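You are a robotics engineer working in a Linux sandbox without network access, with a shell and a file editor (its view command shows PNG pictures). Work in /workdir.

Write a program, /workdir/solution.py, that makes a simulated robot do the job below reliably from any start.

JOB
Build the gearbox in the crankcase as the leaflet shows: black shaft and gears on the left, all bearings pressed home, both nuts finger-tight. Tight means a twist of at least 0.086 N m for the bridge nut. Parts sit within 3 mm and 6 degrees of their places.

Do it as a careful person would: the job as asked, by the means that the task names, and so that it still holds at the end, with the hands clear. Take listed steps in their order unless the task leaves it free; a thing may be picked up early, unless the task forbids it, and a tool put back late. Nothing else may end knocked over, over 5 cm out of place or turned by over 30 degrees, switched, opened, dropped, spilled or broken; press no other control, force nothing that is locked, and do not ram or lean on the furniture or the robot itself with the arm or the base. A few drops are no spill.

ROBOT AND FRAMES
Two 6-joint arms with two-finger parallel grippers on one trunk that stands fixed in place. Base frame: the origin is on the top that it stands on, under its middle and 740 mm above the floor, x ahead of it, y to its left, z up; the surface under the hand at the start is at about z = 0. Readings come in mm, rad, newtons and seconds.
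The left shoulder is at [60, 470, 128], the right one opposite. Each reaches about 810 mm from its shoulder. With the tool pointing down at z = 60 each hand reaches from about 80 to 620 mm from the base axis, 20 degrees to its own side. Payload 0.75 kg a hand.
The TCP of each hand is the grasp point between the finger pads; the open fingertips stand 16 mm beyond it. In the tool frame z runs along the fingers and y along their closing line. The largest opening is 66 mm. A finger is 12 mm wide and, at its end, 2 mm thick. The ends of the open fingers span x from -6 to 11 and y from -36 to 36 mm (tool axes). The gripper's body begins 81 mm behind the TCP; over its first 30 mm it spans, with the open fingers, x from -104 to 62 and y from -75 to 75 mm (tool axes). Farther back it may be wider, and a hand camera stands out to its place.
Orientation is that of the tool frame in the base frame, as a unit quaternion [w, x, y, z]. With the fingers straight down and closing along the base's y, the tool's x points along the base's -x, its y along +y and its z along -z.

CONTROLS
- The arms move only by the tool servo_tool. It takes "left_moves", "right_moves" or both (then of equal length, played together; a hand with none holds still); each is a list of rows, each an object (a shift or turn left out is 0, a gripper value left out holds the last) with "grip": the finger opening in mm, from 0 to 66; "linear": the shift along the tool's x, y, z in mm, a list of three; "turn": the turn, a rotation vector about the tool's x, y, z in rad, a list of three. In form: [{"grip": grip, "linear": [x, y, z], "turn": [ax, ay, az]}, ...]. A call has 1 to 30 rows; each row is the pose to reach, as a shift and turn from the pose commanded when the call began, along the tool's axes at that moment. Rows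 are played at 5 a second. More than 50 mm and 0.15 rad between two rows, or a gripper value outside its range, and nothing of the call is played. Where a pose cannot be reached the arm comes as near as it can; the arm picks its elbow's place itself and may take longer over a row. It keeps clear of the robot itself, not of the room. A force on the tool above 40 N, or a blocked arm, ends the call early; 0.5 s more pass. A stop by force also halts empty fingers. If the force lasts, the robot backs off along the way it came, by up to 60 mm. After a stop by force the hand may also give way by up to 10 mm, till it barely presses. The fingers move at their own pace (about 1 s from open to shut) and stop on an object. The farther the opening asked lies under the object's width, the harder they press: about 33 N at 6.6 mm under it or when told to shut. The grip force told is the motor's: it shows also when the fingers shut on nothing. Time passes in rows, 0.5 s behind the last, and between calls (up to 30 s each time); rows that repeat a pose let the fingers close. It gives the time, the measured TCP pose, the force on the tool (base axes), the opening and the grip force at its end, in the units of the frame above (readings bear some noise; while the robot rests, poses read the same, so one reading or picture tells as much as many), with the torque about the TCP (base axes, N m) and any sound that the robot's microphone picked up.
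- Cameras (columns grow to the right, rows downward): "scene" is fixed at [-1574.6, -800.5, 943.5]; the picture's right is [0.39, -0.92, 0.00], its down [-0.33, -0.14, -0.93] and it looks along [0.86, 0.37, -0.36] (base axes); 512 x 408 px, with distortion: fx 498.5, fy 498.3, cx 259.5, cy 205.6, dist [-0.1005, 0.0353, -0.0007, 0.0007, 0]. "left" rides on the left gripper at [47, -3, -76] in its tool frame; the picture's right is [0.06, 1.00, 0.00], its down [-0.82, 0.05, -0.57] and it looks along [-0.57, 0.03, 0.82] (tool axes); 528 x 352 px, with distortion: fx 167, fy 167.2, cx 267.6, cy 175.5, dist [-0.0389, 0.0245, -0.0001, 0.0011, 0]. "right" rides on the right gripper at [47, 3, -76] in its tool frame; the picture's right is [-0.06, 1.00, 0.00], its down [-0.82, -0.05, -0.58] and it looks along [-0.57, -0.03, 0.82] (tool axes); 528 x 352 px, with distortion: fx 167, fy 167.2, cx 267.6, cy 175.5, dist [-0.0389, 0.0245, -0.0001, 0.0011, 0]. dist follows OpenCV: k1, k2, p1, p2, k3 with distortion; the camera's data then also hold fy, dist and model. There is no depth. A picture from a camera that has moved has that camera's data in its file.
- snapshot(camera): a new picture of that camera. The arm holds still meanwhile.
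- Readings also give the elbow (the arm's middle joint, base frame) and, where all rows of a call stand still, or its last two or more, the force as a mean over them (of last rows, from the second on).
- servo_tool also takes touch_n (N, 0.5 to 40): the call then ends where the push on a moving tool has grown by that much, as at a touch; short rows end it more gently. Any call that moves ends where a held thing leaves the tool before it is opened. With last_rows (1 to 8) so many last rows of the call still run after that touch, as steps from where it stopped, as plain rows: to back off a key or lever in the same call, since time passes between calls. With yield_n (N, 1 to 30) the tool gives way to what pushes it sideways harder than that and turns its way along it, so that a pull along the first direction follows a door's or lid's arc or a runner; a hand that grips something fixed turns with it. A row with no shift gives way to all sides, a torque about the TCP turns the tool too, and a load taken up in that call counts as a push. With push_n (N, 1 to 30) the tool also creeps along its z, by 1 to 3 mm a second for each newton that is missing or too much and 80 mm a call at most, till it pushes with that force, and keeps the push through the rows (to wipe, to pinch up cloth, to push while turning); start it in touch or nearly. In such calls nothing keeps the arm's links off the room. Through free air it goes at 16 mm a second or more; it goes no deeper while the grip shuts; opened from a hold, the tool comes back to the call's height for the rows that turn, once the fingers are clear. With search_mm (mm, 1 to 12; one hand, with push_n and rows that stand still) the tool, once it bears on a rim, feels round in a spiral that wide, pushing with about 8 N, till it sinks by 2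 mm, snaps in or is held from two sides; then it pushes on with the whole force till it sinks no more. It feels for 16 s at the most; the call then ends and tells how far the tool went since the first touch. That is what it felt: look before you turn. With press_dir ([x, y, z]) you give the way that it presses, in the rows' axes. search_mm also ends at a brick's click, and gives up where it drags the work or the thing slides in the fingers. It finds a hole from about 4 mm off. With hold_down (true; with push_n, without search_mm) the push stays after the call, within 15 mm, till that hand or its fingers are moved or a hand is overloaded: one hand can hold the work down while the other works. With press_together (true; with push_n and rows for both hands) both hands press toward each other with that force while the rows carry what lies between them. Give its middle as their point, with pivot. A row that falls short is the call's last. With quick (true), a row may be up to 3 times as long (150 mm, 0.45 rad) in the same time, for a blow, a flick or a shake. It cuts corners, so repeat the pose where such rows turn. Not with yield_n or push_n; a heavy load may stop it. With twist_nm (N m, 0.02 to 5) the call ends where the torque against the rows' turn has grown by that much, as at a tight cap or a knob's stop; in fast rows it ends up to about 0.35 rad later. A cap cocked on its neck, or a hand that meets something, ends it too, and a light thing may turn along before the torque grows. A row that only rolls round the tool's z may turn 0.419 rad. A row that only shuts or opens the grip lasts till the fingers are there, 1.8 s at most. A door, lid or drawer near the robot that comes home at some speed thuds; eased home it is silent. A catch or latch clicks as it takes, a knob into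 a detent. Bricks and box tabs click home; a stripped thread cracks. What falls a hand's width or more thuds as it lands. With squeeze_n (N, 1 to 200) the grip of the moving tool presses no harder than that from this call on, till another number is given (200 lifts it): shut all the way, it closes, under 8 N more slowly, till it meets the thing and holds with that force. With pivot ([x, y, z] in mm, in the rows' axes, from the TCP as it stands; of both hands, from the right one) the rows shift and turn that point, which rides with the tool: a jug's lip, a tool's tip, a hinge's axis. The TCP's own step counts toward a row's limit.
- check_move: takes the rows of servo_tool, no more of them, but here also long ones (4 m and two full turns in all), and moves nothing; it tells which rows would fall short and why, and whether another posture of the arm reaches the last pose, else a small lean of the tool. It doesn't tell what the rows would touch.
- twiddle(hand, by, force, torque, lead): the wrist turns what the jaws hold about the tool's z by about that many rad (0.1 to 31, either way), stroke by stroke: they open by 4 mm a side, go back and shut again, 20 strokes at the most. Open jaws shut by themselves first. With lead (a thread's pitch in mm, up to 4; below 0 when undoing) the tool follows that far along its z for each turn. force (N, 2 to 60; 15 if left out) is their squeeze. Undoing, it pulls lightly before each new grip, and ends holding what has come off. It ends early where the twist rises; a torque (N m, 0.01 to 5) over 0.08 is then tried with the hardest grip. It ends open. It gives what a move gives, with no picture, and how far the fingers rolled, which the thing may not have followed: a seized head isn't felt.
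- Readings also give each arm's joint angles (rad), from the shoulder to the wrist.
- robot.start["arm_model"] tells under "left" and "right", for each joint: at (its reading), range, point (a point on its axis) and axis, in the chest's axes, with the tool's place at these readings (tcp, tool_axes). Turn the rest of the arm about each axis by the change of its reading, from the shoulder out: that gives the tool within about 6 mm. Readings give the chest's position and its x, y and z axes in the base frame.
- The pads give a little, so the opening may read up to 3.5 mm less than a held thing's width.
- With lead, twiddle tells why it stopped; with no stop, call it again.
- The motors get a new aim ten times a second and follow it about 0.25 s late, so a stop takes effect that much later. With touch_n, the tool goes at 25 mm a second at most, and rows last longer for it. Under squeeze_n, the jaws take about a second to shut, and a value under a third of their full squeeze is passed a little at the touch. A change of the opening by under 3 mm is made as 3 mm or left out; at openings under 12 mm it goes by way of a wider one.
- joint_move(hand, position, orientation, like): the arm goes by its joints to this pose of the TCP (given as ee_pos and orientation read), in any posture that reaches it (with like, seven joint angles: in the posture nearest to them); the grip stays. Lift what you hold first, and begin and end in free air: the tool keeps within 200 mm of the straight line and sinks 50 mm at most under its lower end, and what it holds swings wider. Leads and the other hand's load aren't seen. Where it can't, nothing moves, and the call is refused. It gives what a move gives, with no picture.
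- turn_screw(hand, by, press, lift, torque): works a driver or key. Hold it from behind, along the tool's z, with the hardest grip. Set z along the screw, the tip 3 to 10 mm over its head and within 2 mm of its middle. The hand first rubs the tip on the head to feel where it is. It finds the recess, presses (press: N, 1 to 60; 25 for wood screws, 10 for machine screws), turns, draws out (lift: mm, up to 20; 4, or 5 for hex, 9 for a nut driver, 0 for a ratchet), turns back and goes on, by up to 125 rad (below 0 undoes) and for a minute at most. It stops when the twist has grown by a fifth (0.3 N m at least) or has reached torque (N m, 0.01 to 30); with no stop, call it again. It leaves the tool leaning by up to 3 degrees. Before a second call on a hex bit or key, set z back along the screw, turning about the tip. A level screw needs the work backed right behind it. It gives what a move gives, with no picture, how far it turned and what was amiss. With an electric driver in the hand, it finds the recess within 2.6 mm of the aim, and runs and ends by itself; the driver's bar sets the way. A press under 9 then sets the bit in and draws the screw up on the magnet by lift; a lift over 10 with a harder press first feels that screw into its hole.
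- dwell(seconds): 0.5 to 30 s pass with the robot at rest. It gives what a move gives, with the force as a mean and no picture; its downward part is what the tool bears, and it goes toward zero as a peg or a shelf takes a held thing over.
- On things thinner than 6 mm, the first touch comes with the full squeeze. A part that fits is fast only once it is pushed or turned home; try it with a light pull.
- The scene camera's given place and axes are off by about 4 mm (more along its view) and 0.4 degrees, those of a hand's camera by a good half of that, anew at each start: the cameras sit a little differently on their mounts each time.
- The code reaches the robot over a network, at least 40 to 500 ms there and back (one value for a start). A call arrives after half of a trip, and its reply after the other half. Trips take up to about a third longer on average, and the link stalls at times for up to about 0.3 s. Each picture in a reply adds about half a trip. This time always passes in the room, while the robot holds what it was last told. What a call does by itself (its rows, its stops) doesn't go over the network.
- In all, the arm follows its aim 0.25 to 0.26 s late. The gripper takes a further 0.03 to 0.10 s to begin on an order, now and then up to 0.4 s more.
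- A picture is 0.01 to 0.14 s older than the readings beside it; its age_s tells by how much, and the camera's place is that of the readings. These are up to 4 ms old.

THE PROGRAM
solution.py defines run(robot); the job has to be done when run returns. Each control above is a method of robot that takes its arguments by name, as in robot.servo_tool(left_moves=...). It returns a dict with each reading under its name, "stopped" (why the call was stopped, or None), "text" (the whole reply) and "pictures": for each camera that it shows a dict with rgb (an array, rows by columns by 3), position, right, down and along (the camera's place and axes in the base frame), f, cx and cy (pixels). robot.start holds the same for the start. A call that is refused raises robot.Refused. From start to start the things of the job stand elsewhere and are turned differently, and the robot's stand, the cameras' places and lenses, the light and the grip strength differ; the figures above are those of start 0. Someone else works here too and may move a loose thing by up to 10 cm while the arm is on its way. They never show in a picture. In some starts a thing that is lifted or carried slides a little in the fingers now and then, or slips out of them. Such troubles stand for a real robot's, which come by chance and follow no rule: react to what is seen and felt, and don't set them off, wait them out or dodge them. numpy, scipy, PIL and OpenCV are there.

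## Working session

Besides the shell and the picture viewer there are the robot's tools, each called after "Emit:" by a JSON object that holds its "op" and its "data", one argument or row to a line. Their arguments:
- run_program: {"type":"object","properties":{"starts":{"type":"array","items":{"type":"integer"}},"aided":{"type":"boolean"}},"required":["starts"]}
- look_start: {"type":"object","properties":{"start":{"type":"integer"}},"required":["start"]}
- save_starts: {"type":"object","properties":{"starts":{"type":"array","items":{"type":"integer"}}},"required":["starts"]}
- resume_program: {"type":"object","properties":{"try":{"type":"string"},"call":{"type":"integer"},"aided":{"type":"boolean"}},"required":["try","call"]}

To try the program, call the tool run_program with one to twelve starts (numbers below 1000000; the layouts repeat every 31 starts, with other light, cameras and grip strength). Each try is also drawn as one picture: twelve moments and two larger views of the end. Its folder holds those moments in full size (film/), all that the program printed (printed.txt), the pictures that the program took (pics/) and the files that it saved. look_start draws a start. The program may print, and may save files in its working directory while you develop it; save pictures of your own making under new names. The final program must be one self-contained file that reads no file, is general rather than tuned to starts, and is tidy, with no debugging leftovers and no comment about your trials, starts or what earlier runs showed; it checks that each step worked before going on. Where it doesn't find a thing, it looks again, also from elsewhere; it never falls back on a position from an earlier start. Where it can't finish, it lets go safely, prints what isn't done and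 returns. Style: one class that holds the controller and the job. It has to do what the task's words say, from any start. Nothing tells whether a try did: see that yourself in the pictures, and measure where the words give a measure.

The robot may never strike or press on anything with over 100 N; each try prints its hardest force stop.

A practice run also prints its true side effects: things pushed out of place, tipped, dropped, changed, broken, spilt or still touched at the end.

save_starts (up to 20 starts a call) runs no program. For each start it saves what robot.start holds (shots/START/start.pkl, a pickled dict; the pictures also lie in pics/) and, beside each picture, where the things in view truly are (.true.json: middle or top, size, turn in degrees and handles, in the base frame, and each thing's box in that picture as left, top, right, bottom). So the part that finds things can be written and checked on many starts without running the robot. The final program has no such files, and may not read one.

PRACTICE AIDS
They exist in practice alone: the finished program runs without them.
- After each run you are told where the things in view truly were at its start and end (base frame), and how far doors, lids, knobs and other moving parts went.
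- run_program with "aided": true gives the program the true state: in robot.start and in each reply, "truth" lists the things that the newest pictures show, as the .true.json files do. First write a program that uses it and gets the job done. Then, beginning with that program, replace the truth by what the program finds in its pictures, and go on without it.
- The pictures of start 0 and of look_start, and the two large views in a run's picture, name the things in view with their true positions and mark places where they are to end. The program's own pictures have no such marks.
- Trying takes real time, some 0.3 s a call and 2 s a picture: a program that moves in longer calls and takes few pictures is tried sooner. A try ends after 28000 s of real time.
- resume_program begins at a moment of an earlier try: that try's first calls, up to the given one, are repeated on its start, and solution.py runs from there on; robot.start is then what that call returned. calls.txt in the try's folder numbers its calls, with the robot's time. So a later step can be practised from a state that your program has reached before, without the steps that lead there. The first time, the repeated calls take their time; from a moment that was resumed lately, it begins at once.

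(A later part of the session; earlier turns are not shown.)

```bash
cd /workdir && ls && wc -l src/*
```

```text
__pycache__
an1.py
an10.py
an11.py
an12.py
an13.py
an14.py
an15.py
an16.py
an2.py
an20.py
an21.py
an3.py
an4.py
an5.py
an6.py
an7.py
an8.py
an9.py
ba0.py
ba1.py
ba2.py
ba3.py
build.py
dev.py
dev0.py
devrun.py
drop.py
dry.py
e1.py
e2.py
ed.py
ex.py
exp_bearing.py
gearbox.py
geo.py
inj.py
inj2.py
lg.sh
lint.py
log.txt
lst.py
mk.py
mont.py
off.py
pics
rd.py
runs
sd.py
shots
slips.py
solution.py
src
src_v1
src_v2
src_v3
src_v4
src_v5
src_v6
src_v7
src_v8
st.py
st2.py
start0
t.py
t1.py
t2.py
t3.py
t_a.py
t_b.py
t_b2.py
t_board.py
t_c.py
t_case.py
t_case2.py
t_d.py
t_det.py
t_exp.py
t_g.py
t_good.py
t_h.py
t_hand.py
t_insp.py
t_ms.py
t_pr.py
t_prof.py
t_s.py
t_sc.py
t_sd.py
t_tint.py
t_tk.py
tx.py
v
vw.py
    91 src/10_head.py
   163 src/20_geometry.py
    99 src/22_parts.py
   170 src/25_solids.py
   531 src/30_vision.py
   124 src/40_motion.py
    79 src/45_routes.py
   113 src/50_survey.py
   180 src/52_finding.py
   113 src/55_planning.py
   162 src/60_handling.py
   157 src/65_fitting.py
    62 src/70_job.py
  2044 total
```

```bash
cd /workdir && cat src/10* src/20* src/22* src/25*
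```

```text
"""Builds the gearbox of the leaflet with two soft arms and their hand cameras.

The arms first calibrate themselves on the crankcase's bolt holes and on the parts that lie on the
bench. Each part is then found, picked up, measured in the fingers, brought to its place and checked.
Lengths are in mm; a pose is a 4 x 4 matrix in the base frame.
"""
from itertools import islice, product
from types import SimpleNamespace as Record

import cv2
import numpy as np
from scipy import ndimage
from scipy.spatial import ConvexHull
from scipy.spatial.transform import Rotation

X, Y, Z = np.eye(3)
DOWN = np.diag([-1.0, 1.0, -1.0])

# The robot.
JOINTS = [0, 1, 3, 4, 5, 6]
DEAD_BAND = np.array([2.2, 11.0, 5.5, 1.0, 1.3, 1.3]) / 1000
STILL = np.array([.5, .7, .7, 1.3, 1.3, 3.0]) / 1000
REVERSAL = .003
STIFFNESS = np.array([43, 265, 227, 78, 37, 10.4]) * 1000
CALIBRATION_SPREAD = np.array([6, 6, 4, .008, .008] + [.05] * 6 + [2.5] * 3 + [.005] * 3)
CONTACT, BEARING, LAG = 8.0, 5.0, 2.0
WRIST, REACH = 200.0, 575.0
TIP, PAD_X = 16.0, 3.0
OPEN, SHUT = 66.0, 2.0
FINGER = np.array([(x, y, z) for z, xs, ys in ((16, (-3, 9), (0, 2.5)), (0, (-9, 13), (1.5, 8)),
                                               (-47, (-27, 27), (7, 26)), (-75, (-21, 21), (7, 26)))
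                   for x in xs for y in ys], float)
BODY = np.array([(x, y, -92, 19) for x in (-19, 4) for y in (-60, -40, -20, 0, 20, 40, 60)]
                + [(-60, 0, -118, 27), (-91, 0, -118, 27), (52, 0, -84, 15)]
                + [(0, 0, z, 44) for z in (-135, -168, -200)], float)
MARGIN, HOVER = 18.0, 35.0
PROBES = [(0, 0), (0, 0), (1, 0), (-1, 0), (0, 1), (0, -1), (2, 0), (-2, 0), (1.2, 1.2), (-1.2, -1.2), (1.2, -1.2), (-1.2, 1.2)]
ROUTE_HEIGHTS = (75, 150, 190)
LEANS = (.1, .3, .5, .7, .85, 1.0, 1.15, 1.3, 1.45, 1.6, 1.9, 2.5, -.15, -.35, -.8, -1.3, -1.6, -1.9)
SIDE_LEAN = .95
TWISTS = [.09 * count * way for count in range(1, 7) for way in (1, -1)]
SPLINES = np.array([12.5, 11, 9.8, 8.6])
ATTEMPTS = 12
MAP_STEP, VOXEL = 2.0, 2.5

# Stands of the left hand for the survey, at the crankcase and over the bench: x, y, yaw, lean and roll.
CASE_STANDS = [(20, 50, -.4, .1, 0), (40, 30, -1.6, 0, -.15), (-10, 20, .5, .25, .1), (10, 0, 1.6, 0, .15),
               (50, 70, -.9, .35, -.1), (0, 40, 2.4, .1, -.1)]
BENCH_STANDS = [(200, 130, -2.9, .1, 0), (190, 260, -2.6, .1, .1), (290, 280, -.9, -.1, 0), (390, 260, .5, .1, -.1),
                (420, 330, -.4, .2, .1), (400, 420, 1.5, 0, -.1), (440, 520, .2, .15, 0), (320, 440, 2.4, .15, .1),
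                (250, 590, 2.3, .1, 0), (300, 400, -1.7, .1, -.1), (220, 310, 2.8, .1, 0),
                (130, 270, 2.9, .1, 0), (120, 170, -2.3, .1, -.1)]

# How far a part may be from where it is thought to be: shifts and turns.
FLAT, ASKEW, SAME = (3, 3, .1, .002, .002, .1), (3, 3, 3, .1, .1, .1), (.2, .2, .1, .002, .002, .003)
IN_HAND, SHAFT_IN_HAND = (.5, .25, .5, .01, .05, .01), (.5, .25, .5, .01, .013, .01)
ON_AXIS, ANYHOW = (.3, .3, 2, .02, .02, .1), (5, 5, 5, .4, .4, .4)

# The crankcase in its own frame: the origin is on the bench, midway between the two seats.
BOLT_HOLES = np.array([[-57.44, 82.94], [-59.05, -10.28], [-45.32, -98.83], [45.74, -98.47], [64.94, -12.23],
                       [148.95, -2.72], [134.92, 80.09], [81.12, 96.39], [26.31, 103.8]])
CASE_WALL = np.array([(-59, 80), (-59, -75), (-48, -97), (-30, -104), (32, -104), (50, -96), (60, -75), (60, -14), (100, -23),
                      (130, -17), (150, -2), (160, 32), (150, 60), (135, 80), (135, 109), (80, 109), (81, 80), (66, 72),
                      (50, 95), (26, 104), (-30, 104), (-48, 96)])
CASE_AHEAD = 280.0
RIM_Z, FLOOR_Z, PLATE_Z = 45.4, 30.0, 22.0
CASE_SLABS = [(0, 0, PLATE_Z, 2, 132, 224), (0, 0, FLOOR_Z, 20, 80, 168), (107, 88, FLOOR_Z, 2, 55, 42), (70, 30, FLOOR_Z, 2, 30, 80)]
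SEAT_X, SEAT_Y, SEAT_Z = .25, 20.58, 38.5
CRANK, CRANK_HOLE = (107, 30, SEAT_Z), 15.0
STUD_Y, STUD_Z, PILLAR_Z = 82.3, 124.0, 100.0
BOARD_HOLE, BOARD_FOOT = 35.0, 7.5
PITCH, TORQUE, STROKE = 1.25, .13, 5.0

# The far side of the bench, where the leaflet stands and leans back.
FAR_BENCH = np.stack(np.meshgrid(np.arange(440, 720, 10), np.arange(-715, 720, 10), [0.0], indexing="ij"), -1)[:, :, 0]
LEAFLET_LEAN = .38

# Colours against the bench: log brightness, log red over green, log blue over green.
HOLE, SHADE = (-.7, .03, .03), (-.1, 0, 0)
STEEL, WHITE, BLACK = (.3, .12, .13), (.6, .12, .13), (-.7, .1, .1)
RED, YELLOW, BLUE = (-.1, .8, .1), (.25, .3, -.62), (0, -.22, .52)
STEEL_TEETH, BLACK_TEETH = (-.12, .07, .06), (-.55, .05, .05)
BENCH_TINT, DARK_TINT = [((-.6, -.06, -.06), (.4, .06, .06))], [((-9, -9, .03), (-.3, 9, 9))]
STEEL_TINT, WOOD_TINT = [((-.5, .05, -.02), (9, .4, .4))], [((-.4, .25, -9), (9, 9, -.08))]
PALE_TINT, BRASS_TINT = [((-.6, .06, -9), (9, 9, 9))], [((-.8, .05, -9), (9, 9, .03))]
BLACK_TINT, ANY_TINT = [((-9, -9, -9), (-.45, 9, 9)), ((-9, 0, .04), (-.25, 9, 9))], [(-9, 9)]
COLOUR_WEIGHT, EDGE_AXES = np.float32([1, 2, 2]), np.float32([(.33, .33, .33), (3, -3, 0), (0, -3, 3)]).T
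REDNESS, YELLOWNESS, BLUENESS = (1, -1, 0), (.5, .5, -1), (-1, 0, 1)
LIGHT, DARK = (.33, .33, .33), (-.33, -.33, -.33)


def unit(vector):
    return vector / np.linalg.norm(vector, axis=-1, keepdims=True)


def turn(vector):
    return cv2.Rodrigues(np.asarray(vector, float))[0]


def turn_vector(matrix):
    return Rotation.from_matrix(matrix).as_rotvec()


def pose(position=(0, 0, 0), axes=np.eye(3)):
    result = np.eye(4)
    result[:3, :3], result[:3, 3] = axes, position
    return result


def square(axes):
    u, _, vt = np.linalg.svd(np.array(axes, float).T)
    return u @ vt


def invert(frame):
    return pose(-frame[:3, 3] @ frame[:3, :3], frame[:3, :3].T)


def carry(frame, points):
    return np.asarray(points, float) @ frame[:3, :3].T + frame[:3, 3]


def shifted(frame, shift):
    return pose(frame[:3, 3] + shift, frame[:3, :3])


def nudged(frame, twist):
    """The frame, shifted by twist[:3] and turned about its own origin by twist[3:] (base axes)."""
    return pose(frame[:3, 3] + twist[:3], turn(twist[3:]) @ frame[:3, :3])


def difference(goal, frame):
    return np.r_[goal[:3, 3] - frame[:3, 3], turn_vector(goal[:3, :3] @ frame[:3, :3].T)]


def tool_pose(position, yaw, lean=0.0):
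    """Fingers down, the camera looking along yaw; a positive lean points the fingers that way, too."""
    return pose(position, turn(Z * yaw) @ turn(-Y * lean) @ DOWN)


def wrap(angle, period=2 * np.pi):
    return (angle + period / 2) % period - period / 2


def circle(count):
    angles = np.arange(count) * 2 * np.pi / count
    return np.c_[np.cos(angles), np.sin(angles), np.zeros(count)]


def grid(centre, half, step):
    steps = np.arange(-round(half / step), round(half / step) + 1) * step
    return np.asarray(centre, float) + np.stack(np.meshgrid(steps, steps, [0.0], indexing="ij"), -1)[:, :, 0]


def chain(arm, angles):
    """The tool's pose at these joint angles, and each joint's axis and a point on it."""
    rotation, shift, axes, points = np.eye(3), np.zeros(3), [], []
    for axis, point, angle in zip(arm.axes, arm.points, angles - arm.zero):
        axes.append(rotation @ axis)
        points.append(rotation @ point + shift)
        rotation = rotation @ turn(axis * angle)
        shift = points[-1] - rotation @ point
    return pose(shift, rotation) @ arm.tool, np.array(axes), np.array(points)


def twists(axes, points, at):
    return np.c_[np.cross(axes, at - points), axes].T


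def solve_chain(arm, goal, angles):
    """The joint angles near the given ones that reach the goal, or None."""
    angles = np.array(angles, float)
    for _ in range(25):
        tool, axes, points = chain(arm, angles)
        error = difference(goal, tool)
        if np.abs(error[:3]).max() < .005 and np.abs(error[3:]).max() < 2e-5:
            return angles
        step = np.linalg.lstsq(twists(axes, points, tool[:3, 3]), error, rcond=None)[0]
        angles += step / max(1, np.abs(step).max() / .5)
    return None


def mounting(arm):
    """Where the arm's foot truly stands, against where it is said to."""
    tilt = turn(np.r_[arm.calibration[3:5], 0])
    return pose(arm.calibration[:3] + arm.shoulder - tilt @ arm.shoulder, tilt)


def true_tool(arm, angles):
    return mounting(arm) @ chain(arm, angles + arm.calibration[5:11])[0]


def true_mount(arm):
    return arm.mount @ pose(arm.calibration[11:14], turn(arm.calibration[14:]))


def true_camera(arm, angles):
    """The hand camera's pose, and how it moves with each figure of the calibration."""
    foot = mounting(arm)
    tool, axes, points = chain(arm, angles + arm.calibration[5:11])
    camera = foot @ tool @ true_mount(arm)
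    slopes = np.zeros((6, len(arm.calibration)))
    slopes[:3, :3] = np.eye(3)
    slopes[:, 3:5] = twists(np.eye(3)[:2], carry(foot, arm.shoulder), camera[:3, 3])
    slopes[:, 5:11] = twists(axes @ foot[:3, :3].T, carry(foot, points), camera[:3, 3])
    slopes[:3, 11:14] = slopes[3:, 14:] = camera[:3, :3]
    return camera, slopes


def joint_angles(arm, goal, stretch=0.0):
    """The readings at which the tool truly has this pose, or None where it is out of the arm's easy reach."""
    goal = invert(mounting(arm)) @ goal
    wrist = carry(goal, -WRIST * Z) - arm.shoulder
    if np.linalg.norm(wrist) > REACH + stretch:
        return None
    seed = np.array([np.arctan2(wrist[1], wrist[0]) * arm.axes[0, 2], .2, 1.3, 0, 1.6, 0])
    tool, axes, _ = chain(arm, seed)
    seed[5] = np.arctan2(np.cross(tool[:3, 1], goal[:3, 1]) @ axes[5], tool[:3, 1] @ goal[:3, 1])
    angles = solve_chain(arm, goal, seed)
    if angles is None:
        return None
    angles -= arm.calibration[5:11]
    room = np.minimum(angles - arm.limits[:, 0], arm.limits[:, 1] - angles)
    return angles if room.min() > .14 - stretch / 150 else None


def rows_between(arm, start, goal, stride):
    """How many rows a move between two sets of joint angles needs."""
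    tools = [chain(arm, angles)[0] for angles in np.linspace(start, goal, 5)]
    steps = np.array([difference(after, before) for before, after in zip(tools, tools[1:])]) * 4
    return 1 + int(max(np.linalg.norm(steps[:, :3], axis=1).max() / stride,
                       np.linalg.norm(steps[:, 3:], axis=1).max() / .135))


def strain(arm, angles):
    """Grows as the arm stretches and its wrist twists, where it moves less exactly."""
    wrist = chain(arm, angles)[2][4] - arm.shoulder
    return (max(0, np.linalg.norm(wrist) - 440) / 90) ** 2 + .08 * angles[5] ** 2 + .3 * angles[3] ** 2


def heading(frame):
    return np.arctan2(frame[1, 0], frame[0, 0])


def tilt_of(frame):
    return np.arccos(np.clip(frame[2, 2], -1, 1))


def lies(frame):
    return frame[2, 2] < .7


def opening(site):
    return min(OPEN, PARTS[site.name].width + (7 if site.slant else 12))


def loop(corners, step):
    """Points at even steps round an anticlockwise polygon, and their outward normals."""
    corners = np.r_[corners, corners[:1]]
    along = np.r_[0, np.cumsum(np.linalg.norm(np.diff(corners, axis=0), axis=1))]
    marks = np.linspace(0, along[-1], int(along[-1] / step), endpoint=False) + step / 2
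    before, after = (np.array([np.interp(marks + lead, along, axis) for axis in corners.T]).T for lead in (-.2, .2))
    return np.c_[(before + after) / 2, np.cross(unit(after - before), Z)]


def bridge_face():
    rims = np.vstack([circle(48) * radius + X * side * x for x, radius in ((SEAT_Y, 20.7), (STUD_Y, 11)) for side in (1, -1)])
    holes = [circle(48) * radius + X * side * x for x, radius in ((SEAT_Y, 14), (STUD_Y, 4.1)) for side in (1, -1)]
    return np.vstack([loop(rims[ConvexHull(rims[:, :2]).vertices], 5)] + [loop(hole[::-1], 2.5) for hole in holes])


def sprocket_face():
    angles = np.arange(260) * 2 * np.pi / 260
    return loop(circle(260) * (30 - 7.3 * np.abs(np.sin(6.5 * angles)))[:, None] - 4 * Z, 2.3)


def kind_of(profile, width, depth, count=1, length=0.0, bands=None, rings=(), tint=ANY_TINT, bore=0.0, face=None, wall=0.0,
            pad=PAD_X, sure=.9, proof=.42):
    """profile: (radius, depth under the top) at the end of each section; length draws it out sideways.
    width, depth and pad: where the fingertips grip it. bands: the top face's colours out to each radius.
    rings: the colour axis and radii of its clearest bands. tint: the ranges of its colours.
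    face: a plate's outline, and wall: its thickness. sure: the score from which a silhouette is taken for it.
    proof: the share of its outline that has to show in its place."""
    return Record(profile=profile, radius=max(profile)[0], height=profile[-1][1], width=width, depth=depth, count=count,
                  length=length, bands=bands, rings=rings, tint=tint, bore=bore, face=face, wall=wall, pad=pad, sure=sure, proof=proof)


def bearing(radius, height, depth, seal, axis, inner, outer):
    return kind_of([(radius, height)], 2 * radius, depth, 2, rings=[(axis, inner, outer)],
                   bands=[(5.8, HOLE), (inner, STEEL), (outer, seal), (radius, STEEL)])


def gear(radius, body, paint, axis, inner, outer):
    bands = [(8.6, HOLE), (inner, body), (outer, paint), (radius, BLACK_TEETH if body == BLACK else STEEL_TEETH)]
    return kind_of([(radius, 12)], 2 * radius, 8, bands=bands, rings=[(axis, inner, outer)] + [(axis, 8.6, outer)] * (paint == WHITE))


PARTS = {
    "large bearing": bearing(16, 10, 5.5, BLACK, DARK, 9.6, 13.23),
    "small bearing": bearing(14, 8, 4.5, RED, REDNESS, 8.19, 12.5),
    "white gear": gear(30.5, STEEL, WHITE, LIGHT, 21.6, 26.18),
    "red silver gear": gear(27, STEEL, RED, REDNESS, 18.11, 22.68),
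    "red black gear": gear(17.3, BLACK, RED, REDNESS, 10.25, 13.43),
    "yellow silver gear": gear(24.5, STEEL, YELLOW, YELLOWNESS, 15.56, 19.78),
    "yellow black gear": gear(20, BLACK, YELLOW, YELLOWNESS, 10.89, 15.75),
    "blue silver gear": gear(21.7, STEEL, BLUE, BLUENESS, 13.08, 17.04),
    "blue black gear": gear(22.5, BLACK, BLUE, BLUENESS, 13.32, 18.45),
    "spacer": kind_of([(11.3, .6), (12, 7.4), (11.3, 8)], 24, 5, 2, bore=8.7, tint=BRASS_TINT, sure=.84),
    "sprocket": kind_of([(10, 4), (29.8, 12)], 59, 9, face=sprocket_face(), wall=6, tint=BRASS_TINT, pad=1),
    "nut": kind_of([(6.3, .7), (6.8, 8.2), (8.3, 10)], 13.5, 5, 2, bore=3.8, tint=DARK_TINT, pad=0, sure=1),
    "bridge": kind_of([(20.5, 10)], 41, 7, length=145, tint=STEEL_TINT, face=bridge_face()),
    "board": kind_of([(22, 16)], 44, 0, length=84, tint=WOOD_TINT, wall=16,
                     face=loop(np.array([(60, 22, 0), (-60, 22, 0), (-60, -22, 0), (60, -22, 0)]), 4)),
    "main shaft": kind_of([(4.7, .9), (5.9, 15), (7.4, 16), (8.3, 60), (12.7, 71.3), (10.5, 74.5), (5.8, 83)], 17, 38,
                          tint=BLACK_TINT, sure=1, proof=.6),
    "output shaft": kind_of([(3.8, 2), (5.8, 28.7), (7.5, 29.8), (8.45, 85.5), (10.5, 88.5), (6, 97)], 17, 46,
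                            tint=PALE_TINT),
}
RINGED = [name for name in PARTS if PARTS[name].rings]
SHAPED = ["board", "bridge", "sprocket", "main shaft", "output shaft", "spacer", "nut"]


def step_of(name, y, top, mouth, over=0.0, floor=None, depth=None, release=.5, slack=LAG, mesh=-9.0, stuck=5.0,
            askew=.3, leans=(0, .15, .3, .45), upright=4, relay=7, probe=(1.3, 1.3)):
    """y and top: the part's place in the crankcase. mouth: the height at which its foot meets what takes it.
    over: what it has to be carried over. floor: what the fingertips stay over. depth: how deep they grip it.
    release and slack: how far over its place it is let go. mesh: from this height down, teeth may stop it.
    leans: the tool's; upright and relay: the costs of leaning and of setting it down on the way.
    probe: the steps, across and along the fingers' closing line, by which its place is felt for."""
    kind = PARTS[name]
    return Record(name=name, place=pose((SEAT_X, y, top), turn(Z * np.pi / 2)), entry=mouth + kind.height - top,
                  rise=max(mouth + 6, over) + kind.height + 12 - top, floor=floor, depth=depth or kind.depth,
                  slant=False, release=release, slack=slack, stuck=stuck, askew=askew, begun=False, probe=probe, mesh=mesh,
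                  leans=leans, upright=upright, relay=relay)


def leaflet_steps():
    """The steps of the leaflet, in its order."""
    ends = {-SEAT_Y: 128.5, SEAT_Y: 114.5}
    gears = [("white gear", -SEAT_Y, 55)] + [(f"{colour} {body} gear", y, top)
                                             for colour, top in (("red", 67), ("yellow", 79), ("blue", 91))
                                             for body, y in (("silver", -SEAT_Y), ("black", SEAT_Y))]
    pressed = {"depth": 3.7, "leans": (0, .1, .2, .3), "upright": 30, "probe": (.65, .65)}
    return ([step_of("large bearing", y, 40, SEAT_Z, floor=SEAT_Z, slack=1.3, stuck=3.8, askew=.11, **pressed) for y in ends]
            + [step_of(name, y, ends[y], 40, 50, leans=(0, .15, .3, .45, .6, .75, .9, 1.0), upright=1, relay=20, slack=3.5,
                       probe=(2.6, 1.6))
               for name, y in zip(("output shaft", "main shaft"), ends)]
            + [step_of(name, y, top, 99.5, ends[y], mesh=14) for name, y, top in gears]
            + [step_of("spacer", y, 99, 99.5, ends[y]) for y in ends]
            + [step_of("bridge", 0, 110, STUD_Z, max(ends.values()))]
            + [step_of("small bearing", y, 112, ends[y], floor=110, slack=4, stuck=7.5, **pressed) for y in ends]
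            + [step_of("nut", y, 120, STUD_Z, release=8.5, slack=2.5, stuck=11, leans=(0,)) for y in (-STUD_Y, STUD_Y)]
            + [step_of("sprocket", -SEAT_Y, 124, ends[-SEAT_Y], leans=(0,), probe=(.8, .8))])


def thing_of(name, frame, floor=None, rise=HOVER, slant=False):
    """A part where it lies. floor: what the fingertips stay over. rise: how far it has to be lifted.
    slant: whether the hand comes and goes along its own axis, to get under what overhangs."""
    return Record(name=name, frame=frame, floor=floor, rise=rise, slant=slant)


def solid(frame, radius, height, length=0.0, width=0.0):
    """A body under the frame's origin: an upright cylinder, drawn out along x by length and along y by width."""
    return np.r_[invert(frame @ pose(-Z * height / 2))[:3].ravel(), length / 2, width / 2, height / 2, radius]


def sections(kind):
    """(radius, top, bottom) of each section of a part, as depths under its top."""
    return [(radius, top, bottom) for (_, top), (radius, bottom) in zip([(0, 0)] + kind.profile, kind.profile)]


def solids_of(kind, frame):
    return [solid(frame @ pose(-Z * top), radius, bottom - top, kind.length) for radius, top, bottom in sections(kind)]


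def case_solids(case):
    """The crankcase's wall, its floor, and what stands on them."""
    posts = [(x, y, RIM_Z, 7) for x, y in BOLT_HOLES] + [(*CRANK[:2], FLOOR_Z, 50), (*CRANK, 29)]
    for side in (1, -1):
        posts += [(0, side * SEAT_Y, SEAT_Z - 3, 20), (0, side * STUD_Y, PILLAR_Z, 10), (0, side * STUD_Y, STUD_Z, 4)]
    found = [solid(case @ pose((x, y, top)), radius, top) for x, y, top, radius in posts]
    found += [solid(case @ pose((x, y, top)), radius, top, *size) for x, y, top, radius, *size in CASE_SLABS]
    for start, end in zip(CASE_WALL, np.roll(CASE_WALL, 1, 0)):
        frame = pose((*(start + end) / 2, RIM_Z), turn(Z * np.arctan2(*(end - start)[::-1])))
        found.append(solid(case @ frame, 3.5, RIM_Z, np.linalg.norm(end - start)))
    return found


def posts_of(case):
    """The tops of the two shafts and the two studs."""
    return carry(case, [(0, y, STUD_Z) for y in (-STUD_Y, -SEAT_Y, SEAT_Y, STUD_Y)])


def gaps_from(points, solids):
    """For each solid, the points' distances from it."""
    frames = solids[:, :12].reshape(-1, 3, 4)
    over = np.abs(frames[..., :3] @ points.reshape(-1, 3).T + frames[..., 3:]) - solids[:, 12:15, None]
    aside, above = np.hypot(*np.maximum(over[:, :2], 0).transpose(1, 0, 2)) - solids[:, 15:], over[:, 2]
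    gaps = np.hypot(np.maximum(aside, 0), np.maximum(above, 0)) + np.minimum(np.maximum(aside, above), 0)
    return gaps.reshape(len(solids), *points.shape[:-1])


def gaps_to(points, solids):
    """Each point's distance from the nearest solid."""
    return gaps_from(points, np.asarray(solids)).min(0)


def clearance(balls, solids):
    """The least gap between balls (x, y, z, radius) and solids."""
    return (gaps_to(balls[:, :3], solids) - balls[:, 3]).min()


def middle(kind, frame):
    return carry(frame, -Z * kind.height / 2)


def lowest(kind, frame):
    """The height of a part's lowest point."""
    drop = max(depth * frame[2, 2] + radius * np.hypot(*frame[2, :2]) for radius, *ends in sections(kind) for depth in ends)
    return frame[2, 3] - drop - abs(frame[2, 0]) * kind.length / 2


def resting(kind, point, yaw=0.0, tilt=0.0):
    """The pose of a part whose middle is over the point and whose lowest point is level with it."""
    frame = pose(point, turn(Z * yaw) @ turn(Y * tilt)) @ pose(Z * kind.height / 2)
    return shifted(frame, Z * (point[2] - lowest(kind, frame)))


def side_tilt(kind):
    """The tilt at which a part lies on its side."""
    return min(np.radians(range(75, 106)), key=lambda tilt: middle(kind, resting(kind, 0 * Z, 0, tilt))[2])


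def reversible(kind):
    return kind.profile[0][0] == kind.profile[-1][0]


def righted(kind, frame):
    """The same pose of a part, given with the upper face as its top if both are alike, and with a level y axis."""
    centre = pose(middle(kind, frame), frame[:3, :3])
    if reversible(kind) and frame[2, 2] < 0:
        centre = centre @ pose(axes=turn(X * np.pi))
    if not kind.length:
        centre[:3, :3] = turn(Z * np.arctan2(centre[1, 2], centre[0, 2])) @ turn(Y * tilt_of(centre))
    return centre @ pose(Z * kind.height / 2)


def stances(kind):
    """All the ways in which a part may be turned, as poses with its middle at the origin."""
    step = min(.4, 9 / np.hypot(kind.radius + kind.length / 2, kind.height / 2))
    if kind.length:
        angles = product(np.arange(0, 3.1, step), (0, .2, -.2), (0, .4, -.4))
    else:
        most = np.pi / 2 if reversible(kind) else np.pi
        angles = [(yaw, tilt, 0) for tilt in np.linspace(0, most, 1 + round(most / step))
                  for yaw in np.linspace(0, 2 * np.pi, max(1, round(2 * np.pi * np.sin(tilt) / step)), endpoint=False)]
    return [pose(axes=Rotation.from_euler("ZYX", turns).as_matrix()) @ pose(Z * kind.height / 2) for turns in angles]


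def fingers(width):
    """The corners of the two fingers in the tool's frame."""
    one = FINGER + Y * width / 2
    return np.array([one, one * (1, -1, 1)])


def tip_height(tool, width):
    return carry(tool, fingers(width))[..., 2].min()


def grip_pose(kind, frame, yaw, way, floor=None):
    """The tool's pose with the pads on a part's axis, and how far it had to be raised to keep them off the floor."""
    tool = frame @ tool_pose(-Z * way.depth, yaw, way.lean) @ pose((-kind.pad, 0, -TIP))
    lift = (floor or max(0, lowest(kind, frame))) + 1.5 - tip_height(tool, kind.width)
    return shifted(tool, Z * max(lift, -3 if lies(frame) else 0)), max(lift, 0)


def offset_of(step, frame):
    """A part's pose against the step's place, or None where it is not on the way into it."""
    offset = invert(step.frame) @ frame
    return offset if np.hypot(*middle(PARTS[step.name], offset)[:2]) < 3 and -3 < offset[2, 3] < step.entry + 4 else None


def toppled(thing):
    """Whether a part that is to lie flat is on its side or its head."""
    return lies(thing.frame) and "shaft" not in thing.name


def way_out(site, tool):
    """The direction in which a part is lifted from its site."""
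    return -tool[:3, 2] / max(.6, -tool[2, 2]) if site.slant else Z


def carry_balls(frame, balls):
    return np.c_[carry(frame, balls[:, :3]), balls[:, 3]]


def hand_balls(width):
    """Balls that fill the gripper, in the tool's frame."""
    cuts, balls = FINGER.reshape(-1, 4, 3)[::-1], []
    for z in (15, 10, 4, -4, -14, -28, -44, -62):
        x0, y0, x1, y1 = (np.interp(z, cuts[:, 0, 2], cuts[:, corner, axis]) for corner in (0, 3) for axis in (0, 1))
        radius = (y1 - y0) / 2
        balls += [(x, side * (width + y0 + y1) / 2, z, radius)
                  for x in np.linspace(x0 + radius, x1 - radius, 4) for side in (1, -1)]
    return np.r_[balls, BODY]


def balls_of(kind):
    """Balls that fill a part, in its own frame."""
    balls = []
    for radius, top, bottom in sections(kind):
        size = min(radius, (bottom - top) / 2)
        balls += [(*(point + (x, 0, -depth)), size) for point in circle(12 if size < radius else 1) * (radius - size)
                  for x in np.linspace(-kind.length / 2, kind.length / 2, 1 + int(kind.length / 20))
                  for depth in np.linspace(top + size, bottom - size, 1 + int((bottom - top) / 13))]
    return np.array(balls)


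def arm_balls(arm, angles, hand):
    """The hand's balls and those of the forearm, in the base frame."""
    tool, _, points = chain(arm, angles + arm.calibration[5:11])
    forearm = np.c_[np.linspace(points[2], points[4], 6)[1:-1], np.full(4, 40.0)]
    return carry_balls(mounting(arm), np.r_[carry_balls(tool, hand), forearm])
```

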